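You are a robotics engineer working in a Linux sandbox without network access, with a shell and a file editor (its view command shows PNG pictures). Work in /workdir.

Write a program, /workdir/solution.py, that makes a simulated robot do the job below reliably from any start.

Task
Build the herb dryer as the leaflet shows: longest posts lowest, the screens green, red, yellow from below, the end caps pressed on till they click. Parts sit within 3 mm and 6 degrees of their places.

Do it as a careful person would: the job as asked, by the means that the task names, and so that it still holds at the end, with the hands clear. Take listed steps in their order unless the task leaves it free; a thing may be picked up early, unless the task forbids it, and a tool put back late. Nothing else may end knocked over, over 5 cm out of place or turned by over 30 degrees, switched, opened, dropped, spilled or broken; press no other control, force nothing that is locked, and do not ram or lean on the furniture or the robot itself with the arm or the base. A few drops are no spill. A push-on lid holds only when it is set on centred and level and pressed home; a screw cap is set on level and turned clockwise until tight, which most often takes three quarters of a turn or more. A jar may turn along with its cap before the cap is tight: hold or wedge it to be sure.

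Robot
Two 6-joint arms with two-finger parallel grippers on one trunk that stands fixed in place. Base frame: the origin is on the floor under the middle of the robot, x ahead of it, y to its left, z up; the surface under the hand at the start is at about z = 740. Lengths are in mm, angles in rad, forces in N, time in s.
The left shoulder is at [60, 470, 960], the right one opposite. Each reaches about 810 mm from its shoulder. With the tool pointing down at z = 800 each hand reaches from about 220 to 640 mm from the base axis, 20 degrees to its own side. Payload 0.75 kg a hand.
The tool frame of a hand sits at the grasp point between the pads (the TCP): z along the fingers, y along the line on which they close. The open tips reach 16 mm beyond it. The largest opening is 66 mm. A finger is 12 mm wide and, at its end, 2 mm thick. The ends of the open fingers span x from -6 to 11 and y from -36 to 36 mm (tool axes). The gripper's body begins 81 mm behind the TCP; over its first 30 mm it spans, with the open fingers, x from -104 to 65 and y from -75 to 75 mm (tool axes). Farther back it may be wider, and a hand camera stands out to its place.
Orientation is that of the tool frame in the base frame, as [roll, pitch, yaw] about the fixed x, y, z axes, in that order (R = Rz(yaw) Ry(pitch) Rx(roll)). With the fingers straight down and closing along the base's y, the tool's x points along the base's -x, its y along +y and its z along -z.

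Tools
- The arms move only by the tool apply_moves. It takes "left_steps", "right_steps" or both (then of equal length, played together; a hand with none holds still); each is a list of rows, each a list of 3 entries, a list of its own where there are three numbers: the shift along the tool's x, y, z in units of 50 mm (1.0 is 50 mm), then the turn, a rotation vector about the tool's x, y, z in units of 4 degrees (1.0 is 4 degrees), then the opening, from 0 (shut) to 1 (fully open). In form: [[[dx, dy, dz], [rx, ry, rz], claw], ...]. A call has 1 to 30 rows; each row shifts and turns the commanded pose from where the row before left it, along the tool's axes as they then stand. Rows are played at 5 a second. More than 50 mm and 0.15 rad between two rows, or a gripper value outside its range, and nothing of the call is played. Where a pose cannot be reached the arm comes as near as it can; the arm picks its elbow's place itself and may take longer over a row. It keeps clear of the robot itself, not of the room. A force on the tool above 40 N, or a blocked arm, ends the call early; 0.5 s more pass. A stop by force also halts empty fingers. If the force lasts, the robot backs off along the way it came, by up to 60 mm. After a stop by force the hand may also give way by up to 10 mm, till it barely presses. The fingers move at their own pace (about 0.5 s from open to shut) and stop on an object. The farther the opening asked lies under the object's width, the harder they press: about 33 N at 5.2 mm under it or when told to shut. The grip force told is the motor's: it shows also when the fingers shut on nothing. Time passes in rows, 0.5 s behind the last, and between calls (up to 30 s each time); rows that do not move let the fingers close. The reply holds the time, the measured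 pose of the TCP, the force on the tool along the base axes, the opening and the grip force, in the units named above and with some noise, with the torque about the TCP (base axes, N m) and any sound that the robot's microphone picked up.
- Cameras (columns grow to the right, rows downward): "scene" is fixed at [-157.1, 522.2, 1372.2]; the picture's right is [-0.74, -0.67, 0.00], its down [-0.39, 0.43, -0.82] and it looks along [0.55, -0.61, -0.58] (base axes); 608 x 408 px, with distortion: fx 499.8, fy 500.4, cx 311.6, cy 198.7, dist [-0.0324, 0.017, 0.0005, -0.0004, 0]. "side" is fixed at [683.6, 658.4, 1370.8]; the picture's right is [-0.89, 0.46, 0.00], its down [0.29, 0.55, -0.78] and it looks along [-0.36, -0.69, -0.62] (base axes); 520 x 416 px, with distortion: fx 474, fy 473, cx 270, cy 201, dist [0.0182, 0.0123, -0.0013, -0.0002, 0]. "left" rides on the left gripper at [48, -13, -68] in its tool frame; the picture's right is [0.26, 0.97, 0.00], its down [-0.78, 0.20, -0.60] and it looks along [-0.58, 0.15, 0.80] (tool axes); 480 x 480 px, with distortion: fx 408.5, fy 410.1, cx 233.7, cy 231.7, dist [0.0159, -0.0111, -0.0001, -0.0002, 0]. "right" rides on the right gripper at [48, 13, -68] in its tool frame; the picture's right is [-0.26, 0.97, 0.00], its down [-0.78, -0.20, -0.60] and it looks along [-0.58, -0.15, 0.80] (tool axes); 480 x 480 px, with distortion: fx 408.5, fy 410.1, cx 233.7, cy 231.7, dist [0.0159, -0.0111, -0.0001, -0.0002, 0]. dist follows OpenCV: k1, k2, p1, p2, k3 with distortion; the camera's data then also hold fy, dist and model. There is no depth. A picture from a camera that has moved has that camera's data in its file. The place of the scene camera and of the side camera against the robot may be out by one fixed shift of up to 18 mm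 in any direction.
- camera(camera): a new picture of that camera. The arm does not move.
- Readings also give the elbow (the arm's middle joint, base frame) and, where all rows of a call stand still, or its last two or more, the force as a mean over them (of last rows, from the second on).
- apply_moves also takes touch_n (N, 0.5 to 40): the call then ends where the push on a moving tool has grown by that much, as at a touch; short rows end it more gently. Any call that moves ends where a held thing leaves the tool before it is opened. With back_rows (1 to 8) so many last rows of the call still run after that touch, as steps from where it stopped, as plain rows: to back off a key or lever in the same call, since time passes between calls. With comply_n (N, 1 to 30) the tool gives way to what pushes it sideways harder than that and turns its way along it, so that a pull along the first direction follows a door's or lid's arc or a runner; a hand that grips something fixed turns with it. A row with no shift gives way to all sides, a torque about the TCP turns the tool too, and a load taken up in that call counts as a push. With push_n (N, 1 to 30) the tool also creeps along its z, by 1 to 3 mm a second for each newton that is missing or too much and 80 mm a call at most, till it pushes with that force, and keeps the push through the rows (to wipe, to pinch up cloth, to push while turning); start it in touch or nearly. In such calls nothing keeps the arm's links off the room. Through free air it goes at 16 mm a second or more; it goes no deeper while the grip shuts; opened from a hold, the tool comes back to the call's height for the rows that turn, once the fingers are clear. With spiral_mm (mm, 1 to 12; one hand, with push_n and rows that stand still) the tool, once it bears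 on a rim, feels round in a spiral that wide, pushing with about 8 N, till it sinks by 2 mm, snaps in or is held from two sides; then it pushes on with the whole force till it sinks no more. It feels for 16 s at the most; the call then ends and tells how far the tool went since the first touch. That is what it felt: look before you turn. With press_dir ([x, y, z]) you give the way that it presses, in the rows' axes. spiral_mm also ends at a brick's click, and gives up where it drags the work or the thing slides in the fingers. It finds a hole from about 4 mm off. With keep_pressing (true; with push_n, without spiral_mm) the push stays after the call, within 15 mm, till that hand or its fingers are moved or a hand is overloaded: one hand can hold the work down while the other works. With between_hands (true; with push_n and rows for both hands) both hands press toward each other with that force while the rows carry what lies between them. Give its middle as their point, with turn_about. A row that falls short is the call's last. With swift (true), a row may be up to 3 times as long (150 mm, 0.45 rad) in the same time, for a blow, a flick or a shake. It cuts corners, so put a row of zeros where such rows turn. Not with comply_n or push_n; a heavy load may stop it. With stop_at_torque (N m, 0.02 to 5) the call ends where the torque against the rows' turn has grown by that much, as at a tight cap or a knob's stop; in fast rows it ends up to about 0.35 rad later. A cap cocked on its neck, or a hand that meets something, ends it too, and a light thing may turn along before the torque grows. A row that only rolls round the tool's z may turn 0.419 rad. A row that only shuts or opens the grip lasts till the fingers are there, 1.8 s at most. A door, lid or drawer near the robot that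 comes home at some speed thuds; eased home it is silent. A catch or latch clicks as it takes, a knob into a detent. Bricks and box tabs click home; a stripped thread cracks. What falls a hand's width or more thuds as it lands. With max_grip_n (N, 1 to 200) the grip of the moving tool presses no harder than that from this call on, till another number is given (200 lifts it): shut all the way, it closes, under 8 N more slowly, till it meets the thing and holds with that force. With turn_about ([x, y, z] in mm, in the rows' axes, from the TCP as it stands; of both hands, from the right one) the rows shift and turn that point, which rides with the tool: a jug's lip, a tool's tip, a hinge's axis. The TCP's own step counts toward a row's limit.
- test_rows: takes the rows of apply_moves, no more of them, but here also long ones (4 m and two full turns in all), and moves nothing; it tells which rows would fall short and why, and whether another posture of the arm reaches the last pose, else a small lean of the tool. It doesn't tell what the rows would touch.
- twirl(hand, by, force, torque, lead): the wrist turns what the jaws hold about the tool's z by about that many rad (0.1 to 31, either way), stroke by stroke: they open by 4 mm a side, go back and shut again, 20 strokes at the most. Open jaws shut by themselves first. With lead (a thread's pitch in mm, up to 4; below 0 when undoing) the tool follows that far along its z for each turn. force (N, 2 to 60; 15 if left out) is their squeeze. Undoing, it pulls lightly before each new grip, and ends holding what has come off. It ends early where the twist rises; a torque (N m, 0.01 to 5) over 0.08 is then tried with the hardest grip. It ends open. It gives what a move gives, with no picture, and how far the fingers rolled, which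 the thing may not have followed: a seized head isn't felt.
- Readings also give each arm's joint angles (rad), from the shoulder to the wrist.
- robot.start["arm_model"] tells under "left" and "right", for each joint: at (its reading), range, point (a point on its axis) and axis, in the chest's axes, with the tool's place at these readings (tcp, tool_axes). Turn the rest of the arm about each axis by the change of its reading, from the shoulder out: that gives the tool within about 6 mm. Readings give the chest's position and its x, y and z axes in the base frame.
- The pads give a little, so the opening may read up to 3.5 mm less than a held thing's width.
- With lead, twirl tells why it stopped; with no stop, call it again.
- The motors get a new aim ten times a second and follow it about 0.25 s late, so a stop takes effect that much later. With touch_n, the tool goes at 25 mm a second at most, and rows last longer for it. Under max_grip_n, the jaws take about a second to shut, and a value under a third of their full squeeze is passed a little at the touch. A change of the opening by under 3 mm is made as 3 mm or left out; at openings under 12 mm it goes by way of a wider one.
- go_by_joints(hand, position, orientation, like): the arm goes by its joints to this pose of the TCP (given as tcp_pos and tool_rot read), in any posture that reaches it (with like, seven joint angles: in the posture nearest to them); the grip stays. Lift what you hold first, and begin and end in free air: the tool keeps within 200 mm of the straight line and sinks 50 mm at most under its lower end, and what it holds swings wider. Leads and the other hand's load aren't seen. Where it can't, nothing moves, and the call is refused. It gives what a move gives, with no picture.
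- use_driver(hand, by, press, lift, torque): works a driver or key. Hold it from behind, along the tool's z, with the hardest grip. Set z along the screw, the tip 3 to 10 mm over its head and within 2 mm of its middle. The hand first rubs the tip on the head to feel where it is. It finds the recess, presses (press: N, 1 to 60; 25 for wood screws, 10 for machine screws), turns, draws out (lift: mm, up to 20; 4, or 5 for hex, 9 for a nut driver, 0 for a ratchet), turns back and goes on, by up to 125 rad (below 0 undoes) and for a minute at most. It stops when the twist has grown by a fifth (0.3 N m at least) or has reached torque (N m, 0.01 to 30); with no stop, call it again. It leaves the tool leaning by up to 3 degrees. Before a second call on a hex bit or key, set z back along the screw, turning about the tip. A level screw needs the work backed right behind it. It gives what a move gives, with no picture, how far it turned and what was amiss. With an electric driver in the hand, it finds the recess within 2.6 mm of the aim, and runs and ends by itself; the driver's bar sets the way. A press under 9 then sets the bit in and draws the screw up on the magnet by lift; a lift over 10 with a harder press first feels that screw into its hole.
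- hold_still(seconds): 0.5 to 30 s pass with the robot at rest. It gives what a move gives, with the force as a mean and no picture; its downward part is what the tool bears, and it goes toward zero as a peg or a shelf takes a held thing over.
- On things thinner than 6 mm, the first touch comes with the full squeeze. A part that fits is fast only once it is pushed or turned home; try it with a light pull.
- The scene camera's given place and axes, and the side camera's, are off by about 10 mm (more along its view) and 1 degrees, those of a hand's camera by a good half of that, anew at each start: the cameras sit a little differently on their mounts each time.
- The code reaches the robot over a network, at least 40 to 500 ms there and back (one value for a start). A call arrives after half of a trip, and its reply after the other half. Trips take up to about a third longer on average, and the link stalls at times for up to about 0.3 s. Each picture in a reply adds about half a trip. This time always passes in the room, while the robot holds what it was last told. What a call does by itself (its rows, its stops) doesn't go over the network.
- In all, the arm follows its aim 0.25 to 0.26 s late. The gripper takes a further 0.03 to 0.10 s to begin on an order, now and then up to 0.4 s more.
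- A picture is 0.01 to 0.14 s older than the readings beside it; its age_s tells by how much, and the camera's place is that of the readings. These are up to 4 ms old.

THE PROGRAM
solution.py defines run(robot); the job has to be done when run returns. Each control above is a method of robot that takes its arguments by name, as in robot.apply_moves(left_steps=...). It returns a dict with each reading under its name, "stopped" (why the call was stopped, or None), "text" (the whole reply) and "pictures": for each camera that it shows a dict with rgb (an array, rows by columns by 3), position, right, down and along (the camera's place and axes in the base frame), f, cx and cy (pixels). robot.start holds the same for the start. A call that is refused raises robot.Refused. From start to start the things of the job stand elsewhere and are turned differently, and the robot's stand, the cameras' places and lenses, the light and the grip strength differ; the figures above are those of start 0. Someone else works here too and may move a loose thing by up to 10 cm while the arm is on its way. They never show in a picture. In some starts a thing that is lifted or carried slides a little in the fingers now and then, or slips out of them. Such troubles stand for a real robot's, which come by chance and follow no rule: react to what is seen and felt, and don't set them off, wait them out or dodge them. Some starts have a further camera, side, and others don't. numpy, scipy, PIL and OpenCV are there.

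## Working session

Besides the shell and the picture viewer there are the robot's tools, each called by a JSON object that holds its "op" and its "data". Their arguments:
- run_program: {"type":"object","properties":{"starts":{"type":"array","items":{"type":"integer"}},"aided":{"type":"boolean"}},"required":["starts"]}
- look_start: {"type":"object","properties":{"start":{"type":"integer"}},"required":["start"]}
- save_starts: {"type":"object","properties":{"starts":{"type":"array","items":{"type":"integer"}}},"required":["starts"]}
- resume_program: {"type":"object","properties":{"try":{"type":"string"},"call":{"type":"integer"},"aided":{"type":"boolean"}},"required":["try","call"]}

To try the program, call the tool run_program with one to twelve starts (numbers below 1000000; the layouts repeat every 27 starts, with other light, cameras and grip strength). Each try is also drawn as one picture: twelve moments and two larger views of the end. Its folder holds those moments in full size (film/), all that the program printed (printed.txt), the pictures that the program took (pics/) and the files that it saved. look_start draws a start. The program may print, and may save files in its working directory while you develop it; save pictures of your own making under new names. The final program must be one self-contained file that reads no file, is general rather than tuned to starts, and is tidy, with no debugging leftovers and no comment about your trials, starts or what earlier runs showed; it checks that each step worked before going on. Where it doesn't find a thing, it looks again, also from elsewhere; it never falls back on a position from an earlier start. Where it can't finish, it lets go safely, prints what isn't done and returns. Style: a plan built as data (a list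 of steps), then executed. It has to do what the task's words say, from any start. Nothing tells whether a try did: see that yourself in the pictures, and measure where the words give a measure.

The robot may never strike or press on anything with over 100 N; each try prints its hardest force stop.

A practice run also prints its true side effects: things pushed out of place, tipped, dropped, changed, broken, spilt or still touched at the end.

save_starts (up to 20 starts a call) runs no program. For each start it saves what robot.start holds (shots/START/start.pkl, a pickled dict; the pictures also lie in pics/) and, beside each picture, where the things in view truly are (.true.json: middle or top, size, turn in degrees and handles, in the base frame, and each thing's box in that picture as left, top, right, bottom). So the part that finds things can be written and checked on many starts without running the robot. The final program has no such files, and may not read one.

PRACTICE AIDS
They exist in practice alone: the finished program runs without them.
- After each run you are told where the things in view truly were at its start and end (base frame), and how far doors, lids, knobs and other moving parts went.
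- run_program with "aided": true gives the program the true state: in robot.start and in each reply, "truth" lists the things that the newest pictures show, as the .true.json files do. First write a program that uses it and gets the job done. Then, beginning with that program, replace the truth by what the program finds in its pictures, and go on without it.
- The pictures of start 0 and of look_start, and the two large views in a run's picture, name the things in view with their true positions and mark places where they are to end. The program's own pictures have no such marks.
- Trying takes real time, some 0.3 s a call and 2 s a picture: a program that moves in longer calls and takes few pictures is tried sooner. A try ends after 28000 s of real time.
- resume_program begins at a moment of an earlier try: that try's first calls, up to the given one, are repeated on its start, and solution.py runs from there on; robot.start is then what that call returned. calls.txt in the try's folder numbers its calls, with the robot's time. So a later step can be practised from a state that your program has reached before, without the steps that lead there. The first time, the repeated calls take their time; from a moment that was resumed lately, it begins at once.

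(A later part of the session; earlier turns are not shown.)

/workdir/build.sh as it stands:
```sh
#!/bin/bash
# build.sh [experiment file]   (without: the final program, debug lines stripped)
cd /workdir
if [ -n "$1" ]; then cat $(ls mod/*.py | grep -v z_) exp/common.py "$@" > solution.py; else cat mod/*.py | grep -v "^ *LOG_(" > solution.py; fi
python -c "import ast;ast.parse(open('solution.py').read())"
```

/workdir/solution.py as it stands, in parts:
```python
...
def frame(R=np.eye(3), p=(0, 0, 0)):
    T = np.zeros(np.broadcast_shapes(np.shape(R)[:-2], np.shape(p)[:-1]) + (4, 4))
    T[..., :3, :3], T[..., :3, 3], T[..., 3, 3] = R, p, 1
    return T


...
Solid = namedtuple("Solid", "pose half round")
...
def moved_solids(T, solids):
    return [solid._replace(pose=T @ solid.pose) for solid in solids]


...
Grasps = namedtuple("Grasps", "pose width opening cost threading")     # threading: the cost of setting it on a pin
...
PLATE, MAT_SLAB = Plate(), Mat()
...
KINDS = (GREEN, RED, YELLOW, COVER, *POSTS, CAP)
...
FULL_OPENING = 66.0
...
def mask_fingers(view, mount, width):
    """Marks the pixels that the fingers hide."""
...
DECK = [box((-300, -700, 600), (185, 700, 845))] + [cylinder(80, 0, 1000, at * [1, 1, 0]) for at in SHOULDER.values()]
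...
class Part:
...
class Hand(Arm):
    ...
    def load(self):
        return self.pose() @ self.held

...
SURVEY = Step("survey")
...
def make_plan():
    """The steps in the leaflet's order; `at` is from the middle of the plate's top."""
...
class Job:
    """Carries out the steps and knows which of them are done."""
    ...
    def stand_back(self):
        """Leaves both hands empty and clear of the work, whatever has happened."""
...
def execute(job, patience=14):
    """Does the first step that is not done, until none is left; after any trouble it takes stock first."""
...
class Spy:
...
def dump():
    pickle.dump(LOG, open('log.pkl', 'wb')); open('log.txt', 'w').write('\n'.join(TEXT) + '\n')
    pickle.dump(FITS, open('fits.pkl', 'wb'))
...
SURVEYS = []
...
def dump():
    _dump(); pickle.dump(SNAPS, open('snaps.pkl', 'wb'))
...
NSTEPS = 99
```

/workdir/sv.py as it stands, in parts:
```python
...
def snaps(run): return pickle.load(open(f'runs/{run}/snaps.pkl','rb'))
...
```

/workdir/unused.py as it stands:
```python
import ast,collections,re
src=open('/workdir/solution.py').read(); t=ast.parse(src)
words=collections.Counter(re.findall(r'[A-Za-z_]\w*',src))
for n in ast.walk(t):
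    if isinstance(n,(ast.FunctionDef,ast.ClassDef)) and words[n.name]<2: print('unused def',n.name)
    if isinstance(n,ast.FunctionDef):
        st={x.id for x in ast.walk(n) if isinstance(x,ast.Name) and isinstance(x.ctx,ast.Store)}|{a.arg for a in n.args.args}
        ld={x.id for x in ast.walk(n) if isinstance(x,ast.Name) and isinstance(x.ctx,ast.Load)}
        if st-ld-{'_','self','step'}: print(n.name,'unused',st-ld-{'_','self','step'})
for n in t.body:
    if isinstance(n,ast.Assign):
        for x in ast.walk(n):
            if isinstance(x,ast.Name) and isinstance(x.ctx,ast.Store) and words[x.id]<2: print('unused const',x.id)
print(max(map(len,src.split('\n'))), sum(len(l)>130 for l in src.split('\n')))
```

```bash
cd /workdir; cat > mkresume.py <<'EOF'
# mkresume.py RUN SNAPSHOT NSTEPS : a debug program that takes the job up at a snapshot of a run
import sys,pickle,base64,zlib,subprocess,numpy as np
run,n,nsteps=sys.argv[1],int(sys.argv[2]),int(sys.argv[3])
S=pickle.load(open(f'runs/{run}/snaps.pkl','rb'))[n]; L=pickle.load(open(f'runs/{run}/log.pkl','rb'))
pics={}
for _,_,r in L:
    for h,p in r.get('pictures',{}).items():
        if h not in pics: pics[h]=dict(p,rgb=np.zeros_like(p['rgb']))
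blob=base64.b64encode(zlib.compress(pickle.dumps((S,pics),2))).decode()
open('exp/resume.py','w').write('''
import base64, zlib
def run(robot):
    S, pics = pickle.loads(zlib.decompress(base64.b64decode("%s")))
    robot = Spy(robot); robot.start = dict(robot.start, pictures=pics)
    job = Job(robot, make_plan()[:%d]); s = job.site; KN = {k.name: k for k in KINDS + (PLATE,)}
    def P(x):
        if not x: return None
        p = Part(KN[x[0]], x[1]); p.clicked = x[2]; return p
    s.mat = Part(MAT_SLAB, S['mat']); s.dryer = [P(x) for x in S['dryer']]; s.loose = [P(x) for x in S['loose']]
    s.racks, s.room, s.keep_out, s.unsure = S['racks'], S['room'].astype(np.float32), [Solid(*x) for x in S['keep_out']], S['unsure']
    for h, d in zip(job.hands, S['hands']):
        d = dict(d); h.eye.mount = d.pop('mount'); h.eye.greys = d.pop('greys'); h.part = P(d.pop('part')); g = d.pop('grasp'); h.grasp = g and Grasps(*g); h.__dict__.update(d)
        mask_fingers(h.eye.blank, h.eye.mount, FULL_OPENING)
    s.deck = moved_solids(frame(p=np.mean([hand.base for hand in job.hands], axis=0)), DECK)
    job.finished = {x for x in job.steps if x.kind is None and x != SURVEY}
    try:
        execute(job); job.stand_back()
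    finally:
        print('done', sum(map(job.done, job.steps)), 'of', len(job.steps))
        dump(); pickle.dump((SURVEYS, job.site.dryer[0].pose, None, {}), open('survey.pkl', 'wb'))
'''%(blob,nsteps))
subprocess.run(['./build.sh','exp/resume.py']); print(S['why'],S['call'])
EOF
python mkresume.py 024_start65 20 19; ls -la solution.py
```

```text
after Trouble('the short post is not where it was seen') 580
-rw-r--r-- 1 agent agent 143392 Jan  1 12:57 solution.py
```

{"op": "resume_program", "data": {"try": "024_start65", "call": 580, "aided": true}}

```text
start 65: the program ran to its end; ended at 1467 s after 165 calls; force stops 0; side effects: none; picture: runs/026_start65/film.png
truly, at the start (base frame, mm): long post middle [540.0, 38.0, 794.0], turned -90.0 degrees; long post middle [460.0, -270.0, 794.0], turned -90.0 degrees; long post middle [380.0, 90.0, 794.0], turned -90.0 degrees; long post middle [460.0, -218.0, 794.0], turned -90.0 degrees; green drying screen middle [360.0, 215.0, 769.0], turned -90.0 degrees; medium post middle [596.0, -285.0, 787.0], turned 50.0 degrees; medium post middle [571.0, 100.0, 787.0], turned -105.0 degrees; medium post middle [508.0, -251.0, 787.0], turned -166.0 degrees; medium post middle [641.0, 194.0, 750.0], turned -91.0 degrees; red drying screen middle [510.0, -395.0, 769.0], turned -90.0 degrees; short post middle [289.0, -171.0, 784.0], turned -43.0 degrees; short post middle [294.0, 61.0, 784.0], turned -98.0 degrees; short post middle [305.0, -275.0, 784.0], turned 47.0 degrees; short post middle [648.0, 108.0, 750.0], turned 89.0 degrees; yellow drying screen middle [510.0, 215.0, 769.0], turned -90.0 degrees; muslin cover middle [360.0, -395.0, 773.0], turned -90.0 degrees
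truly, at the end (base frame, mm): long post middle [506.0, -20.0, 814.0], turned -101.0 degrees; long post middle [414.0, -161.0, 814.0], turned -81.0 degrees; long post middle [414.0, -21.0, 814.0], turned -85.0 degrees; long post middle [507.0, -160.0, 814.0], turned -124.0 degrees; green drying screen middle [460.0, -90.0, 837.0], turned -90.0 degrees; medium post middle [507.0, -21.0, 881.0], turned 83.0 degrees; medium post middle [414.0, -21.0, 881.0], turned -124.0 degrees; medium post middle [507.0, -160.0, 881.0], turned -156.0 degrees; medium post middle [415.0, -161.0, 881.0], turned -82.0 degrees; red drying screen middle [461.0, -91.0, 897.0], turned -90.0 degrees; short post middle [507.0, -161.0, 938.0], turned -57.0 degrees; short post middle [507.0, -21.0, 938.0], turned -119.0 degrees; short post middle [415.0, -21.0, 938.0], turned 59.0 degrees; short post middle [415.0, -161.0, 938.0], turned -179.0 degrees; yellow drying screen middle [460.0, -91.0, 943.0], turned -90.0 degrees; muslin cover middle [360.0, -395.0, 773.0], turned -90.0 degrees
done 19 of 19
```

```bash
cd /workdir; ./build.sh; cp solution.py exp/final_a.py; wc solution.py; python unused.py; grep -n -i "LOG_\|debug\|trial\|pickle\|open(\|truth\|traceback\|start [0-9]" solution.py; awk 'length>120' solution.py; python -m pyflakes solution.py 2>&1 | head; grep -n "#" solution.py | grep -v "# -----"
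```

```text
  2120  12932 105748 solution.py
grasps unused {'lying'}
outline unused {'eye'}
120 0
python3.13: No module named pyflakes
259:BEVEL = 0.4     # edges are eased, so they show this far inside
260:HOVER = 5.0     # a press begins this far over the cap
262:Grasps = namedtuple("Grasps", "pose width opening cost threading")     # threading: the cost of setting it on a pin
435:# Colours are red, green and blue as multiples of the plate's grey. The next part rests at the height
436:# `seat`; `pin` is how far a part slides down over the pins that it is set on.
454:LAG = np.array([[-2, 7, -3, -3, -1, -3], [3, 50, 13, 3, 6, 3]]) / 1000     # reading less aim: rising, falling
455:FINE = np.array([0.5, 0.5, 0.7, 2, 1.5, 3]) / 1000                         # joint errors not worth a move
456:DOUBT = np.array([[1, 2, 3, 2, 3, 3], [1.5, 6, 5, 3, 3.5, 3]]) / 1000      # scatter of a step: onward, reversed
457:STIFFNESS = np.array([43, 265, 227, 10.4, 37, 10.4]) * 1000                # of the joints, in N mm per rad
964:FAR = 25.0      # gaps wider than this count as free
995:ALLOWANCE = np.clip((16 - GRIPPER["left"][0][:, 2]) / 6, 0.8, 6)      # the least gap that each ball must keep
1034:    as_read = forward(arm.hand, q[left])      # the robot minds its deck by the readings
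1054:STRIP = 68.0    # the table is free this far behind the mat
1400:ROUND_WEIGHTS = np.array([25, 25, 4, 1, 1, 0.5])       # how much an error of turn and of place counts
1403:WIDE = 22.0     # the gap that an arm keeps while it swings
```

```bash
cd /workdir; cmp solution.py exp/final_a.py && echo same; tail -12 solution.py; ls runs | tail -5; python -c "
for s in range(100,124): print(s, s%27, end='; ')"
```

```text
same
        except Exception as trouble:
            print("%s: %s" % (describe(step), trouble))
            job.failures[step] += 1
            job.finished.discard(SURVEY)


def run(robot):
    job = Job(robot, make_plan())
    execute(job)
    job.stand_back()
    undone = [describe(step) for step in job.steps if step != SURVEY and not job.done(step)]
    print("Not done: " + ", ".join(undone) if undone else "The dryer is built and all four caps have clicked.")
024_start79
024_start84
025_start65
025_start85
026_start65
100 19; 101 20; 102 21; 103 22; 104 23; 105 24; 106 25; 107 26; 108 0; 109 1; 110 2; 111 3; 112 4; 113 5; 114 6; 115 7; 116 8; 117 9; 118 10; 119 11; 120 12; 121 13; 122 14; 123 15; 
```

{"op": "run_program", "data": {"starts": [100,101,102,103,104,105,106,107,108,109,110,111], "aided": false}}

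```text
start 100: the program ran to its end; ended at 1834 s after 854 calls; force stops 0; side effects: none; picture: runs/027_start100/film.png
truly, at the start (base frame, mm): long post middle [540.0, 38.0, 794.0], turned -90.0 degrees; long post middle [460.0, -270.0, 794.0], turned -90.0 degrees; long post middle [380.0, 90.0, 794.0], turned -90.0 degrees; long post middle [460.0, -218.0, 794.0], turned -90.0 degrees; green drying screen middle [360.0, 215.0, 769.0], turned -90.0 degrees; medium post middle [636.0, -235.0, 775.0], turned -21.0 degrees; medium post middle [594.0, 158.0, 787.0], turned -144.0 degrees; medium post middle [367.0, -243.0, 787.0], turned 90.0 degrees; medium post middle [326.0, 24.0, 787.0], turned 80.0 degrees; red drying screen middle [510.0, -395.0, 769.0], turned -90.0 degrees; short post middle [644.0, -342.0, 750.0], turned -86.0 degrees; short post middle [600.0, 81.0, 784.0], turned -54.0 degrees; short post middle [295.0, -211.0, 784.0], turned -37.0 degrees; short post middle [274.0, 41.0, 784.0], turned -91.0 degrees; yellow drying screen middle [510.0, 215.0, 769.0], turned -90.0 degrees; muslin cover middle [360.0, -395.0, 773.0], turned -90.0 degrees
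truly, at the end (base frame, mm): long post middle [506.0, -20.0, 814.0], turned -103.0 degrees; long post middle [414.0, -160.0, 814.0], turned -76.0 degrees; long post middle [414.0, -20.0, 814.0], turned -89.0 degrees; long post middle [506.0, -160.0, 814.0], turned -123.0 degrees; green drying screen middle [460.0, -90.0, 837.0], turned -90.0 degrees; medium post middle [506.0, -21.0, 881.0], turned 5.0 degrees; medium post middle [414.0, -21.0, 881.0], turned 174.0 degrees; medium post middle [414.0, -161.0, 881.0], turned 95.0 degrees; medium post middle [506.0, -160.0, 881.0], turned 37.0 degrees; red drying screen middle [459.0, -91.0, 897.0], turned -90.0 degrees; short post middle [414.0, -161.0, 938.0], turned -164.0 degrees; short post middle [505.0, -21.0, 938.0], turned -68.0 degrees; short post middle [413.0, -21.0, 938.0], turned -30.0 degrees; short post middle [506.0, -161.0, 938.0], turned -175.0 degrees; yellow drying screen middle [459.0, -91.0, 943.0], turned -90.0 degrees; muslin cover middle [459.0, -90.0, 965.0], turned -90.0 degrees
The dryer is built and all four caps have clicked.

start 101: the program ran to its end; ended at 1613 s after 949 calls; force stops 0; side effects: none; picture: runs/027_start101/film.png
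truly, at the start (base frame, mm): long post middle [540.0, -12.0, 794.0], turned -90.0 degrees; long post middle [460.0, -320.0, 794.0], turned -90.0 degrees; long post middle [380.0, 40.0, 794.0], turned -90.0 degrees; long post middle [460.0, -268.0, 794.0], turned -90.0 degrees; green drying screen middle [360.0, 165.0, 769.0], turned -90.0 degrees; medium post middle [582.0, -315.0, 787.0], turned 173.0 degrees; medium post middle [370.0, -52.0, 787.0], turned 90.0 degrees; medium post middle [534.0, -256.0, 787.0], turned -82.0 degrees; medium post middle [493.0, -16.0, 787.0], turned -112.0 degrees; red drying screen middle [510.0, -445.0, 769.0], turned -90.0 degrees; short post middle [638.0, -269.0, 755.0], turned -93.0 degrees; short post middle [643.0, 46.0, 750.0], turned 92.0 degrees; short post middle [318.0, -273.0, 784.0], turned -139.0 degrees; short post middle [438.0, -22.0, 784.0], turned 74.0 degrees; yellow drying screen middle [510.0, 165.0, 769.0], turned -90.0 degrees; muslin cover middle [360.0, -445.0, 773.0], turned -90.0 degrees
truly, at the end (base frame, mm): long post middle [506.0, -69.0, 814.0], turned -65.0 degrees; long post middle [414.0, -209.0, 814.0], turned -75.0 degrees; long post middle [414.0, -69.0, 814.0], turned -97.0 degrees; long post middle [507.0, -210.0, 814.0], turned -128.0 degrees; green drying screen middle [461.0, -139.0, 837.0], turned -90.0 degrees; medium post middle [507.0, -69.0, 881.0], turned -160.0 degrees; medium post middle [506.0, -209.0, 881.0], turned 129.0 degrees; medium post middle [414.0, -209.0, 881.0], turned 9.0 degrees; medium post middle [415.0, -69.0, 881.0], turned -84.0 degrees; red drying screen middle [461.0, -139.0, 897.0], turned -90.0 degrees; short post middle [415.0, -69.0, 938.0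], turned 13.0 degrees; short post middle [414.0, -208.0, 938.0], turned -120.0 degrees; short post middle [506.0, -209.0, 938.0], turned -170.0 degrees; short post middle [507.0, -69.0, 938.0], turned 121.0 degrees; yellow drying screen middle [461.0, -138.0, 943.0], turned -90.0 degrees; muslin cover middle [461.0, -139.0, 965.0], turned -91.0 degrees
fit yellow screen: the left arm was stopped: stopped in row 5 (left hand): the held thing left the tool; the commanded pose is now the measured one
The dryer is built and all four caps have clicked.

start 102: the program ran to its end; ended at 2073 s after 1035 calls; force stops 0; side effects: none; picture: runs/027_start102/film.png
truly, at the start (base frame, mm): long post middle [540.0, 38.0, 794.0], turned -90.0 degrees; long post middle [460.0, -270.0, 794.0], turned -90.0 degrees; long post middle [380.0, 90.0, 794.0], turned -90.0 degrees; long post middle [460.0, -218.0, 794.0], turned -90.0 degrees; green drying screen middle [360.0, 215.0, 769.0], turned -90.0 degrees; medium post middle [339.0, -281.0, 787.0], turned -163.0 degrees; medium post middle [581.0, 79.0, 787.0], turned -4.0 degrees; medium post middle [596.0, -349.0, 787.0], turned 55.0 degrees; medium post middle [648.0, 213.0, 750.0], turned 91.0 degrees; red drying screen middle [510.0, -395.0, 769.0], turned -90.0 degrees; short post middle [594.0, -245.0, 784.0], turned -2.0 degrees; short post middle [444.0, 101.0, 784.0], turned 71.0 degrees; short post middle [641.0, -316.0, 750.0], turned -94.0 degrees; short post middle [306.0, 104.0, 784.0], turned -144.0 degrees; yellow drying screen middle [510.0, 215.0, 769.0], turned -90.0 degrees; muslin cover middle [360.0, -395.0, 773.0], turned -90.0 degrees
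truly, at the end (base frame, mm): long post middle [506.0, -20.0, 814.0], turned -98.0 degrees; long post middle [414.0, -159.0, 814.0], turned -69.0 degrees; long post middle [415.0, -20.0, 814.0], turned -96.0 degrees; long post middle [506.0, -160.0, 814.0], turned -126.0 degrees; green drying screen middle [461.0, -90.0, 837.0], turned -90.0 degrees; medium post middle [415.0, -20.0, 881.0], turned -149.0 degrees; medium post middle [507.0, -20.0, 881.0], turned -12.0 degrees; medium post middle [506.0, -159.0, 881.0], turned 60.0 degrees; medium post middle [414.0, -159.0, 881.0], turned 134.0 degrees; red drying screen middle [461.0, -89.0, 897.0], turned -90.0 degrees; short post middle [507.0, -159.0, 938.0], turned 9.0 degrees; short post middle [415.0, -19.0, 938.0], turned 91.0 degrees; short post middle [415.0, -159.0, 938.0], turned 142.0 degrees; short post middle [507.0, -19.0, 938.0], turned -171.0 degrees; yellow drying screen middle [461.0, -89.0, 943.0], turned -90.0 degrees; muslin cover middle [461.0, -89.0, 965.0], turned -90.0 degrees
fit medium post: the medium post is not where it was seen
The dryer is built and all four caps have clicked.

start 103: the program ran to its end; ended at 1757 s after 868 calls; force stops 0; side effects: none; picture: runs/027_start103/film.png
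truly, at the start (base frame, mm): long post middle [540.0, 38.0, 794.0], turned -90.0 degrees; long post middle [460.0, -270.0, 794.0], turned -90.0 degrees; long post middle [380.0, 90.0, 794.0], turned -90.0 degrees; long post middle [460.0, -218.0, 794.0], turned -90.0 degrees; green drying screen middle [360.0, 215.0, 769.0], turned -90.0 degrees; medium post middle [505.0, -215.0, 787.0], turned -97.0 degrees; medium post middle [599.0, 173.0, 787.0], turned -2.0 degrees; medium post middle [283.0, -238.0, 787.0], turned -99.0 degrees; medium post middle [644.0, 68.0, 750.0], turned -93.0 degrees; red drying screen middle [510.0, -395.0, 769.0], turned -90.0 degrees; short post middle [553.0, -288.0, 784.0], turned -33.0 degrees; short post middle [517.0, 105.0, 784.0], turned 175.0 degrees; short post middle [416.0, -237.0, 784.0], turned 12.0 degrees; short post middle [273.0, -11.0, 784.0], turned 70.0 degrees; yellow drying screen middle [510.0, 215.0, 769.0], turned -90.0 degrees; muslin cover middle [360.0, -395.0, 773.0], turned -90.0 degrees
truly, at the end (base frame, mm): long post middle [506.0, -20.0, 814.0], turned -102.0 degrees; long post middle [506.0, -160.0, 814.0], turned -97.0 degrees; long post middle [414.0, -20.0, 814.0], turned -94.0 degrees; long post middle [414.0, -160.0, 814.0], turned -83.0 degrees; green drying screen middle [460.0, -89.0, 837.0], turned -90.0 degrees; medium post middle [506.0, -159.0, 881.0], turned -135.0 degrees; medium post middle [506.0, -19.0, 881.0], turned -31.0 degrees; medium post middle [414.0, -20.0, 881.0], turned -100.0 degrees; medium post middle [414.0, -160.0, 881.0], turned 157.0 degrees; red drying screen middle [460.0, -89.0, 897.0], turned -90.0 degrees; short post middle [506.0, -159.0, 938.0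], turned -44.0 degrees; short post middle [414.0, -19.0, 938.0], turned -157.0 degrees; short post middle [414.0, -159.0, 938.0], turned 29.0 degrees; short post middle [506.0, -19.0, 938.0], turned -21.0 degrees; yellow drying screen middle [460.0, -89.0, 943.0], turned -90.0 degrees; muslin cover middle [460.0, -89.0, 965.0], turned -90.0 degrees
The dryer is built and all four caps have clicked.

start 104: the program ran to its end; ended at 1266 s after 837 calls; force stops 0; side effects: none; picture: runs/027_start104/film.png
truly, at the start (base frame, mm): long post middle [590.0, -12.0, 794.0], turned -90.0 degrees; long post middle [510.0, -320.0, 794.0], turned -90.0 degrees; long post middle [430.0, 40.0, 794.0], turned -90.0 degrees; long post middle [510.0, -268.0, 794.0], turned -90.0 degrees; green drying screen middle [410.0, 165.0, 769.0], turned -90.0 degrees; medium post middle [652.0, -465.0, 787.0], turned -55.0 degrees; medium post middle [644.0, 6.0, 787.0], turned 109.0 degrees; medium post middle [357.0, -328.0, 787.0], turned 103.0 degrees; medium post middle [651.0, 137.0, 787.0], turned 58.0 degrees; red drying screen middle [560.0, -445.0, 769.0], turned -90.0 degrees; short post middle [343.0, -225.0, 784.0], turned -62.0 degrees; short post middle [325.0, 182.0, 784.0], turned -7.0 degrees; short post middle [648.0, -286.0, 784.0], turned 141.0 degrees; short post middle [669.0, -37.0, 772.0], turned 38.0 degrees; yellow drying screen middle [560.0, 165.0, 769.0], turned -90.0 degrees; muslin cover middle [410.0, -445.0, 773.0], turned -90.0 degrees
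truly, at the end (base frame, mm): long post middle [557.0, -70.0, 814.0], turned -88.0 degrees; long post middle [464.0, -209.0, 814.0], turned -77.0 degrees; long post middle [465.0, -70.0, 814.0], turned -107.0 degrees; long post middle [557.0, -210.0, 814.0], turned -126.0 degrees; green drying screen middle [510.0, -139.0, 837.0], turned -90.0 degrees; medium post middle [556.0, -210.0, 881.0], turned -24.0 degrees; medium post middle [557.0, -69.0, 881.0], turned 94.0 degrees; medium post middle [464.0, -209.0, 881.0], turned 111.0 degrees; medium post middle [465.0, -70.0, 881.0], turned 37.0 degrees; red drying screen middle [511.0, -139.0, 897.0], turned -90.0 degrees; short post middle [465.0, -210.0, 938.0], turned -68.0 degrees; short post middle [557.0, -70.0, 938.0], turned -1.0 degrees; short post middle [556.0, -210.0, 938.0], turned 166.0 degrees; short post middle [465.0, -70.0, 938.0], turned 41.0 degrees; yellow drying screen middle [511.0, -139.0, 943.0], turned -90.0 degrees; muslin cover middle [511.0, -140.0, 965.0], turned -90.0 degrees
The dryer is built and all four caps have clicked.

start 105: the program ran to its end; ended at 1692 s after 844 calls; force stops 0; side effects: none; picture: runs/027_start105/film.png
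truly, at the start (base frame, mm): long post middle [540.0, -12.0, 794.0], turned -90.0 degrees; long post middle [460.0, -320.0, 794.0], turned -90.0 degrees; long post middle [380.0, 40.0, 794.0], turned -90.0 degrees; long post middle [460.0, -268.0, 794.0], turned -90.0 degrees; green drying screen middle [360.0, 165.0, 769.0], turned -90.0 degrees; medium post middle [597.0, -333.0, 787.0], turned -94.0 degrees; medium post middle [305.0, -28.0, 787.0], turned 174.0 degrees; medium post middle [417.0, -308.0, 787.0], turned 154.0 degrees; medium post middle [641.0, 85.0, 750.0], turned 88.0 degrees; red drying screen middle [510.0, -445.0, 769.0], turned -90.0 degrees; short post middle [306.0, -314.0, 784.0], turned 132.0 degrees; short post middle [326.0, 17.0, 784.0], turned 52.0 degrees; short post middle [358.0, -296.0, 784.0], turned -106.0 degrees; short post middle [274.0, 176.0, 784.0], turned 6.0 degrees; yellow drying screen middle [510.0, 165.0, 769.0], turned -90.0 degrees; muslin cover middle [360.0, -445.0, 773.0], turned -90.0 degrees
truly, at the end (base frame, mm): long post middle [506.0, -70.0, 814.0], turned -85.0 degrees; long post middle [414.0, -210.0, 814.0], turned -71.0 degrees; long post middle [414.0, -70.0, 814.0], turned -97.0 degrees; long post middle [506.0, -210.0, 814.0], turned -128.0 degrees; green drying screen middle [460.0, -141.0, 837.0], turned -90.0 degrees; medium post middle [506.0, -71.0, 881.0], turned -63.0 degrees; medium post middle [506.0, -211.0, 881.0], turned 147.0 degrees; medium post middle [414.0, -71.0, 881.0], turned -174.0 degrees; medium post middle [414.0, -211.0, 881.0], turned 44.0 degrees; red drying screen middle [460.0, -140.0, 897.0], turned -90.0 degrees; short post middle [414.0, -211.0, 938.0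], turned 132.0 degrees; short post middle [506.0, -71.0, 938.0], turned 29.0 degrees; short post middle [506.0, -211.0, 938.0], turned -107.0 degrees; short post middle [414.0, -71.0, 938.0], turned 102.0 degrees; yellow drying screen middle [460.0, -141.0, 943.0], turned -90.0 degrees; muslin cover middle [460.0, -141.0, 965.0], turned -90.0 degrees
The dryer is built and all four caps have clicked.

start 106: the program ran to its end; ended at 1373 s after 835 calls; force stops 0; side effects: none; picture: runs/027_start106/film.png
truly, at the start (base frame, mm): long post middle [540.0, 138.0, 794.0], turned -90.0 degrees; long post middle [460.0, -170.0, 794.0], turned -90.0 degrees; long post middle [380.0, 190.0, 794.0], turned -90.0 degrees; long post middle [460.0, -118.0, 794.0], turned -90.0 degrees; green drying screen middle [360.0, 315.0, 769.0], turned -90.0 degrees; medium post middle [621.0, -257.0, 775.0], turned 113.0 degrees; medium post middle [418.0, 136.0, 787.0], turned 127.0 degrees; medium post middle [589.0, -87.0, 787.0], turned 160.0 degrees; medium post middle [596.0, 138.0, 787.0], turned 36.0 degrees; red drying screen middle [510.0, -295.0, 769.0], turned -90.0 degrees; short post middle [365.0, -126.0, 784.0], turned -90.0 degrees; short post middle [597.0, 297.0, 784.0], turned 176.0 degrees; short post middle [320.0, -175.0, 784.0], turned 43.0 degrees; short post middle [649.0, 211.0, 750.0], turned 94.0 degrees; yellow drying screen middle [510.0, 315.0, 769.0], turned -90.0 degrees; muslin cover middle [360.0, -295.0, 773.0], turned -90.0 degrees
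truly, at the end (base frame, mm): long post middle [506.0, 80.0, 814.0], turned -98.0 degrees; long post middle [506.0, -60.0, 814.0], turned -81.0 degrees; long post middle [414.0, 80.0, 814.0], turned -101.0 degrees; long post middle [414.0, -60.0, 814.0], turned -80.0 degrees; green drying screen middle [461.0, 10.0, 837.0], turned -90.0 degrees; medium post middle [415.0, -59.0, 881.0], turned 104.0 degrees; medium post middle [414.0, 81.0, 881.0], turned 145.0 degrees; medium post middle [506.0, -59.0, 881.0], turned 138.0 degrees; medium post middle [506.0, 81.0, 881.0], turned 34.0 degrees; red drying screen middle [460.0, 11.0, 897.0], turned -90.0 degrees; short post middle [506.0, -59.0, 938.0], turned -32.0 degrees; short post middle [506.0, 81.0, 938.0], turned 150.0 degrees; short post middle [414.0, 81.0, 938.0], turned -179.0 degrees; short post middle [415.0, -59.0, 938.0], turned -44.0 degrees; yellow drying screen middle [461.0, 12.0, 943.0], turned -90.0 degrees; muslin cover middle [461.0, 12.0, 965.0], turned -90.0 degrees
The dryer is built and all four caps have clicked.

start 107: the program ran to its end; ended at 1466 s after 850 calls; force stops 0; side effects: none; picture: runs/027_start107/film.png
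truly, at the start (base frame, mm): long post middle [540.0, 38.0, 794.0], turned -90.0 degrees; long post middle [460.0, -270.0, 794.0], turned -90.0 degrees; long post middle [380.0, 90.0, 794.0], turned -90.0 degrees; long post middle [460.0, -218.0, 794.0], turned -90.0 degrees; green drying screen middle [360.0, 215.0, 769.0], turned -90.0 degrees; medium post middle [350.0, -198.0, 787.0], turned 58.0 degrees; medium post middle [291.0, 15.0, 787.0], turned 70.0 degrees; medium post middle [588.0, -243.0, 787.0], turned 85.0 degrees; medium post middle [600.0, 226.0, 787.0], turned -57.0 degrees; red drying screen middle [510.0, -395.0, 769.0], turned -90.0 degrees; short post middle [618.0, -294.0, 772.0], turned -50.0 degrees; short post middle [597.0, 82.0, 784.0], turned 162.0 degrees; short post middle [650.0, -187.0, 750.0], turned 94.0 degrees; short post middle [468.0, 73.0, 784.0], turned -4.0 degrees; yellow drying screen middle [510.0, 215.0, 769.0], turned -90.0 degrees; muslin cover middle [360.0, -395.0, 773.0], turned -90.0 degrees
truly, at the end (base frame, mm): long post middle [506.0, -20.0, 814.0], turned -96.0 degrees; long post middle [415.0, -160.0, 814.0], turned -78.0 degrees; long post middle [414.0, -20.0, 814.0], turned -95.0 degrees; long post middle [506.0, -160.0, 814.0], turned -126.0 degrees; green drying screen middle [460.0, -90.0, 837.0], turned -90.0 degrees; medium post middle [415.0, -160.0, 881.0], turned 61.0 degrees; medium post middle [507.0, -160.0, 881.0], turned 38.0 degrees; medium post middle [414.0, -20.0, 881.0], turned 104.0 degrees; medium post middle [506.0, -20.0, 881.0], turned -85.0 degrees; red drying screen middle [461.0, -90.0, 897.0], turned -90.0 degrees; short post middle [507.0, -160.0, 938.0], turned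 -64.0 degrees; short post middle [506.0, -20.0, 938.0], turned 145.0 degrees; short post middle [415.0, -161.0, 938.0], turned 114.0 degrees; short post middle [414.0, -20.0, 938.0], turned -12.0 degrees; yellow drying screen middle [460.0, -91.0, 943.0], turned -90.0 degrees; muslin cover middle [461.0, -91.0, 965.0], turned -90.0 degrees
The dryer is built and all four caps have clicked.

start 108: the program ran to its end; ended at 1371 s after 807 calls; force stops 0; side effects: none; picture: runs/027_start108/film.png
truly, at the start (base frame, mm): long post middle [540.0, 88.0, 794.0], turned -90.0 degrees; long post middle [460.0, -220.0, 794.0], turned -90.0 degrees; long post middle [380.0, 140.0, 794.0], turned -90.0 degrees; long post middle [460.0, -168.0, 794.0], turned -90.0 degrees; green drying screen middle [360.0, 265.0, 769.0], turned -90.0 degrees; medium post middle [623.0, -251.0, 775.0], turned 136.0 degrees; medium post middle [273.0, 245.0, 787.0], turned 19.0 degrees; medium post middle [300.0, -233.0, 787.0], turned 107.0 degrees; medium post middle [375.0, 75.0, 787.0], turned 112.0 degrees; red drying screen middle [510.0, -345.0, 769.0], turned -90.0 degrees; short post middle [408.0, -191.0, 784.0], turned -51.0 degrees; short post middle [276.0, 169.0, 784.0], turned -69.0 degrees; short post middle [292.0, -116.0, 784.0], turned 159.0 degrees; short post middle [425.0, 114.0, 784.0], turned 81.0 degrees; yellow drying screen middle [510.0, 265.0, 769.0], turned -90.0 degrees; muslin cover middle [360.0, -345.0, 773.0], turned -90.0 degrees
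truly, at the end (base frame, mm): long post middle [506.0, 30.0, 814.0], turned -102.0 degrees; long post middle [506.0, -110.0, 814.0], turned -79.0 degrees; long post middle [414.0, 30.0, 814.0], turned -88.0 degrees; long post middle [414.0, -111.0, 814.0], turned -80.0 degrees; green drying screen middle [460.0, -41.0, 837.0], turned -90.0 degrees; medium post middle [507.0, -110.0, 881.0], turned 156.0 degrees; medium post middle [414.0, 29.0, 881.0], turned 14.0 degrees; medium post middle [414.0, -111.0, 881.0], turned 113.0 degrees; medium post middle [507.0, 30.0, 881.0], turned 116.0 degrees; red drying screen middle [460.0, -40.0, 897.0], turned -90.0 degrees; short post middle [507.0, -110.0, 938.0], turned -43.0 degrees; short post middle [507.0, 30.0, 938.0], turned 56.0 degrees; short post middle [415.0, -111.0, 938.0], turned 170.0 degrees; short post middle [414.0, 29.0, 938.0], turned 69.0 degrees; yellow drying screen middle [460.0, -41.0, 943.0], turned -90.0 degrees; muslin cover middle [461.0, -41.0, 965.0], turned -90.0 degrees
The dryer is built and all four caps have clicked.

start 109: the program ran to its end; ended at 1311 s after 848 calls; force stops 0; side effects: none; picture: runs/027_start109/film.png
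truly, at the start (base frame, mm): long post middle [590.0, 88.0, 794.0], turned -90.0 degrees; long post middle [510.0, -220.0, 794.0], turned -90.0 degrees; long post middle [430.0, 140.0, 794.0], turned -90.0 degrees; long post middle [510.0, -168.0, 794.0], turned -90.0 degrees; green drying screen middle [410.0, 265.0, 769.0], turned -90.0 degrees; medium post middle [396.0, -186.0, 787.0], turned 167.0 degrees; medium post middle [643.0, 98.0, 787.0], turned -158.0 degrees; medium post middle [339.0, -162.0, 787.0], turned 137.0 degrees; medium post middle [651.0, 154.0, 787.0], turned -164.0 degrees; red drying screen middle [560.0, -345.0, 769.0], turned -90.0 degrees; short post middle [630.0, -223.0, 784.0], turned -65.0 degrees; short post middle [486.0, 97.0, 784.0], turned -176.0 degrees; short post middle [572.0, -230.0, 784.0], turned -125.0 degrees; short post middle [304.0, 80.0, 772.0], turned 155.0 degrees; yellow drying screen middle [560.0, 265.0, 769.0], turned -90.0 degrees; muslin cover middle [410.0, -345.0, 773.0], turned -90.0 degrees
truly, at the end (base frame, mm): long post middle [556.0, 30.0, 814.0], turned -91.0 degrees; long post middle [556.0, -110.0, 814.0], turned -86.0 degrees; long post middle [463.0, 30.0, 814.0], turned -97.0 degrees; long post middle [464.0, -111.0, 814.0], turned -78.0 degrees; green drying screen middle [510.0, -40.0, 837.0], turned -90.0 degrees; medium post middle [463.0, -110.0, 881.0], turned 174.0 degrees; medium post middle [463.0, 30.0, 881.0], turned -171.0 degrees; medium post middle [556.0, -110.0, 881.0], turned 127.0 degrees; medium post middle [556.0, 30.0, 881.0], turned -173.0 degrees; red drying screen middle [510.0, -40.0, 897.0], turned -90.0 degrees; short post middle [555.0, -110.0, 938.0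], turned -23.0 degrees; short post middle [555.0, 30.0, 938.0], turned -176.0 degrees; short post middle [463.0, -111.0, 938.0], turned -99.0 degrees; short post middle [463.0, 30.0, 938.0], turned -77.0 degrees; yellow drying screen middle [509.0, -40.0, 943.0], turned -90.0 degrees; muslin cover middle [509.0, -40.0, 965.0], turned -90.0 degrees
The dryer is built and all four caps have clicked.

start 110: the program ran to its end; ended at 1393 s after 894 calls; force stops 1, the hardest at 40 N; side effects: none; picture: runs/027_start110/film.png
truly, at the start (base frame, mm): long post middle [590.0, -12.0, 794.0], turned -90.0 degrees; long post middle [510.0, -320.0, 794.0], turned -90.0 degrees; long post middle [430.0, 40.0, 794.0], turned -90.0 degrees; long post middle [510.0, -268.0, 794.0], turned -90.0 degrees; green drying screen middle [410.0, 165.0, 769.0], turned -90.0 degrees; medium post middle [352.0, -256.0, 787.0], turned -18.0 degrees; medium post middle [322.0, 38.0, 787.0], turned 113.0 degrees; medium post middle [639.0, -278.0, 787.0], turned -51.0 degrees; medium post middle [323.0, 116.0, 787.0], turned -38.0 degrees; red drying screen middle [560.0, -445.0, 769.0], turned -90.0 degrees; short post middle [360.0, -302.0, 784.0], turned 104.0 degrees; short post middle [554.0, 34.0, 784.0], turned 171.0 degrees; short post middle [553.0, -320.0, 784.0], turned -152.0 degrees; short post middle [320.0, -64.0, 784.0], turned -107.0 degrees; yellow drying screen middle [560.0, 165.0, 769.0], turned -90.0 degrees; muslin cover middle [410.0, -445.0, 773.0], turned -90.0 degrees
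truly, at the end (base frame, mm): long post middle [557.0, -70.0, 814.0], turned -87.0 degrees; long post middle [464.0, -210.0, 814.0], turned -79.0 degrees; long post middle [464.0, -70.0, 814.0], turned -96.0 degrees; long post middle [556.0, -210.0, 814.0], turned -124.0 degrees; green drying screen middle [510.0, -140.0, 837.0], turned -90.0 degrees; medium post middle [464.0, -210.0, 881.0], turned -70.0 degrees; medium post middle [465.0, -70.0, 881.0], turned 105.0 degrees; medium post middle [556.0, -211.0, 881.0], turned -54.0 degrees; medium post middle [557.0, -70.0, 881.0], turned -67.0 degrees; red drying screen middle [511.0, -140.0, 897.0], turned -90.0 degrees; short post middle [465.0, -211.0, 938.0], turned 107.0 degrees; short post middle [464.0, -71.0, 938.0], turned 132.0 degrees; short post middle [557.0, -71.0, 938.0], turned -133.0 degrees; short post middle [556.0, -211.0, 938.0], turned -150.0 degrees; yellow drying screen middle [511.0, -141.0, 943.0], turned -90.0 degrees; muslin cover middle [511.0, -141.0, 965.0], turned -90.0 degrees
fit short post: the short post does not sit in its place
survey: the right arm was stopped: stopped (right hand): the force on the tool passed its limit at 40 N (the readings are from after the stop); the commanded pose is now the measured one
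The dryer is built and all four caps have clicked.

start 111: the program ran to its end; ended at 1350 s after 845 calls; force stops 0; side effects: none; picture: runs/027_start111/film.png
truly, at the start (base frame, mm): long post middle [540.0, 38.0, 794.0], turned -90.0 degrees; long post middle [460.0, -270.0, 794.0], turned -90.0 degrees; long post middle [380.0, 90.0, 794.0], turned -90.0 degrees; long post middle [460.0, -218.0, 794.0], turned -90.0 degrees; green drying screen middle [360.0, 215.0, 769.0], turned -90.0 degrees; medium post middle [309.0, -252.0, 787.0], turned -154.0 degrees; medium post middle [554.0, 107.0, 787.0], turned 80.0 degrees; medium post middle [495.0, -247.0, 787.0], turned -16.0 degrees; medium post middle [648.0, 104.0, 750.0], turned 96.0 degrees; red drying screen middle [510.0, -395.0, 769.0], turned -90.0 degrees; short post middle [371.0, -207.0, 784.0], turned -53.0 degrees; short post middle [275.0, 124.0, 784.0], turned 30.0 degrees; short post middle [399.0, -267.0, 784.0], turned -18.0 degrees; short post middle [337.0, 60.0, 784.0], turned -18.0 degrees; yellow drying screen middle [510.0, 215.0, 769.0], turned -90.0 degrees; muslin cover middle [360.0, -395.0, 773.0], turned -90.0 degrees
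truly, at the end (base frame, mm): long post middle [506.0, -20.0, 814.0], turned -102.0 degrees; long post middle [414.0, -160.0, 814.0], turned -70.0 degrees; long post middle [414.0, -20.0, 814.0], turned -91.0 degrees; long post middle [506.0, -160.0, 814.0], turned -12.0 degrees; green drying screen middle [461.0, -91.0, 837.0], turned -90.0 degrees; medium post middle [414.0, -21.0, 881.0], turned -145.0 degrees; medium post middle [506.0, -20.0, 881.0], turned 107.0 degrees; medium post middle [506.0, -160.0, 881.0], turned -10.0 degrees; medium post middle [415.0, -160.0, 881.0], turned 72.0 degrees; red drying screen middle [460.0, -90.0, 897.0], turned -90.0 degrees; short post middle [506.0, -160.0, 938.0], turned -27.0 degrees; short post middle [506.0, -20.0, 938.0], turned -39.0 degrees; short post middle [414.0, -161.0, 938.0], turned -10.0 degrees; short post middle [414.0, -20.0, 938.0], turned -22.0 degrees; yellow drying screen middle [460.0, -91.0, 943.0], turned -90.0 degrees; muslin cover middle [460.0, -91.0, 965.0], turned -90.0 degrees
The dryer is built and all four caps have clicked.
```

```bash
cd /workdir; ls runs/027_start110 runs/027_start110/film; ls runs/027_start110/pics | wc -l; ls runs/027_start110/pics | tail -8; cat runs/027_start110/printed.txt; grep -n -i "stop" runs/027_start110/calls.txt | head
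```

```text
runs/027_start110:
calls.txt
film
film.png
pics
printed.txt
solution.py

runs/027_start110/film:
00_0s.png
01_37s.png
02_92s.png
03_136s.png
04_222s.png
05_319s.png
06_498s.png
07_681s.png
08_844s.png
09_989s.png
10_1219s.png
11_1393s.png
334
927_right.json
927_right.png
942_left.json
942_left.png
947_right.json
947_right.png
950_right.json
950_right.png
fit short post: the short post does not sit in its place
survey: the right arm was stopped: stopped (right hand): the force on the tool passed its limit at 40 N (the readings are from after the stop); the commanded pose is now the measured one
The dryer is built and all four caps have clicked.
```

View /workdir/runs/027_start110/film.png

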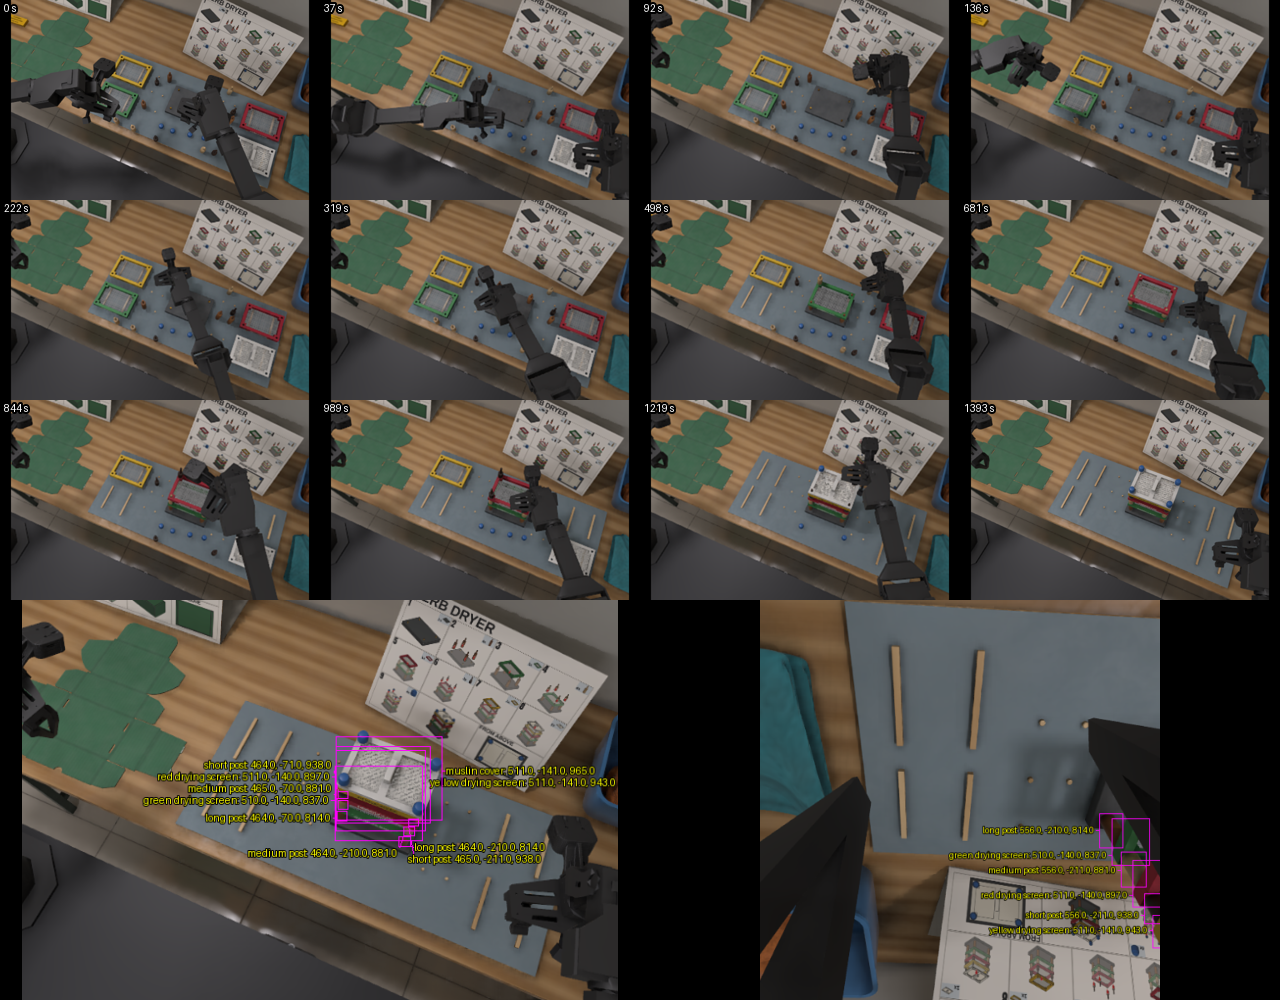

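```bash
cd /workdir; awk '$2>775 && $2<925' runs/027_start110/calls.txt | awk '{printf "%s:%s:%s  ", $1,$2,substr($4,1,5)} END{print ""}' | fold -w 200; ls runs/027_start110/pics/*.png | xargs -n1 basename | awk -F_ '$1>470 && $1<680' | tr '\n' ' '; cat runs/027_start110/pics/950_right.json | head -c 900
```

```text
479:776.0:apply  480:777.4:apply  481:780.1:apply  482:781.4:hold_  483:781.5:camer  484:783.7:apply  485:785.0:hold_  486:785.1:camer  487:788.0:apply  488:789.3:hold_  489:789.4:camer  490:791.5:app
ly  491:792.8:hold_  492:792.8:camer  493:795.7:apply  494:796.7:apply  495:798.9:apply  496:800.2:hold_  497:800.3:camer  498:804.0:apply  499:805.3:hold_  500:805.4:camer  501:808.3:apply  502:809.5
:hold_  503:809.6:camer  504:812.7:apply  505:814.0:hold_  506:814.1:camer  507:818.6:apply  508:819.9:hold_  509:820.0:camer  510:822.2:apply  511:823.5:hold_  512:823.6:camer  513:827.7:apply  514:8
29.0:hold_  515:829.1:camer  516:831.8:apply  517:833.0:hold_  518:833.1:camer  519:834.2:apply  520:838.4:apply  521:839.7:hold_  522:839.8:camer  523:843.7:apply  524:845.0:hold_  525:845.0:camer  5
26:849.7:apply  527:851.0:hold_  528:851.1:camer  529:872.8:apply  530:874.6:apply  531:875.9:hold_  532:876.0:camer  533:877.4:apply  534:878.8:apply  535:879.6:apply  536:881.6:apply  537:882.7:hold
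_  538:884.3:apply  539:885.6:hold_  540:885.7:camer  541:887.6:apply  542:890.6:apply  543:891.5:apply  544:893.1:apply  545:894.4:hold_  546:894.5:camer  547:895.5:apply  548:896.4:apply  549:897.1:
apply  550:898.0:apply  551:898.8:apply  552:899.6:apply  553:900.9:apply  554:902.1:hold_  555:902.2:camer  556:903.7:apply  557:905.5:apply  558:906.8:hold_  559:906.9:camer  560:915.6:apply  561:91
8.6:apply  562:922.6:apply  563:923.4:apply  564:924.6:apply  
471_right.png 478_right.png 482_right.png 491_left.png 494_left.png 497_left.png 500_left.png 503_left.png 508_right.png 511_right.png 514_right.png 518_right.png 521_right.png 531_left.png 534_left.png 537_left.png 540_left.png 546_right.png 549_right.png 552_right.png 555_right.png 558_right.png 561_right.png 564_right.png 567_right.png 571_right.png 575_right.png 578_right.png 582_right.png 590_right.png 597_right.png 606_right.png 610_right.png 617_left.png 625_left.png 632_left.png 638_left.png 642_left.png 649_right.png 656_right.png 661_right.png 670_right.png 674_right.png {"position": [327.2, -175.1, 1191.9], "right": [0.3363, 0.8074, 0.4848], "down": [0.5773, -0.5834, 0.5714], "along": [0.7441, 0.0877, -0.6623], "f": 408.5, "cx": 233.7, "cy": 231.7, "fy": 410.1, "dist": [0.0159, -0.0111, -0.0001, -0.0002, 0], "model": "radial", "age_s": 0.039}
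```

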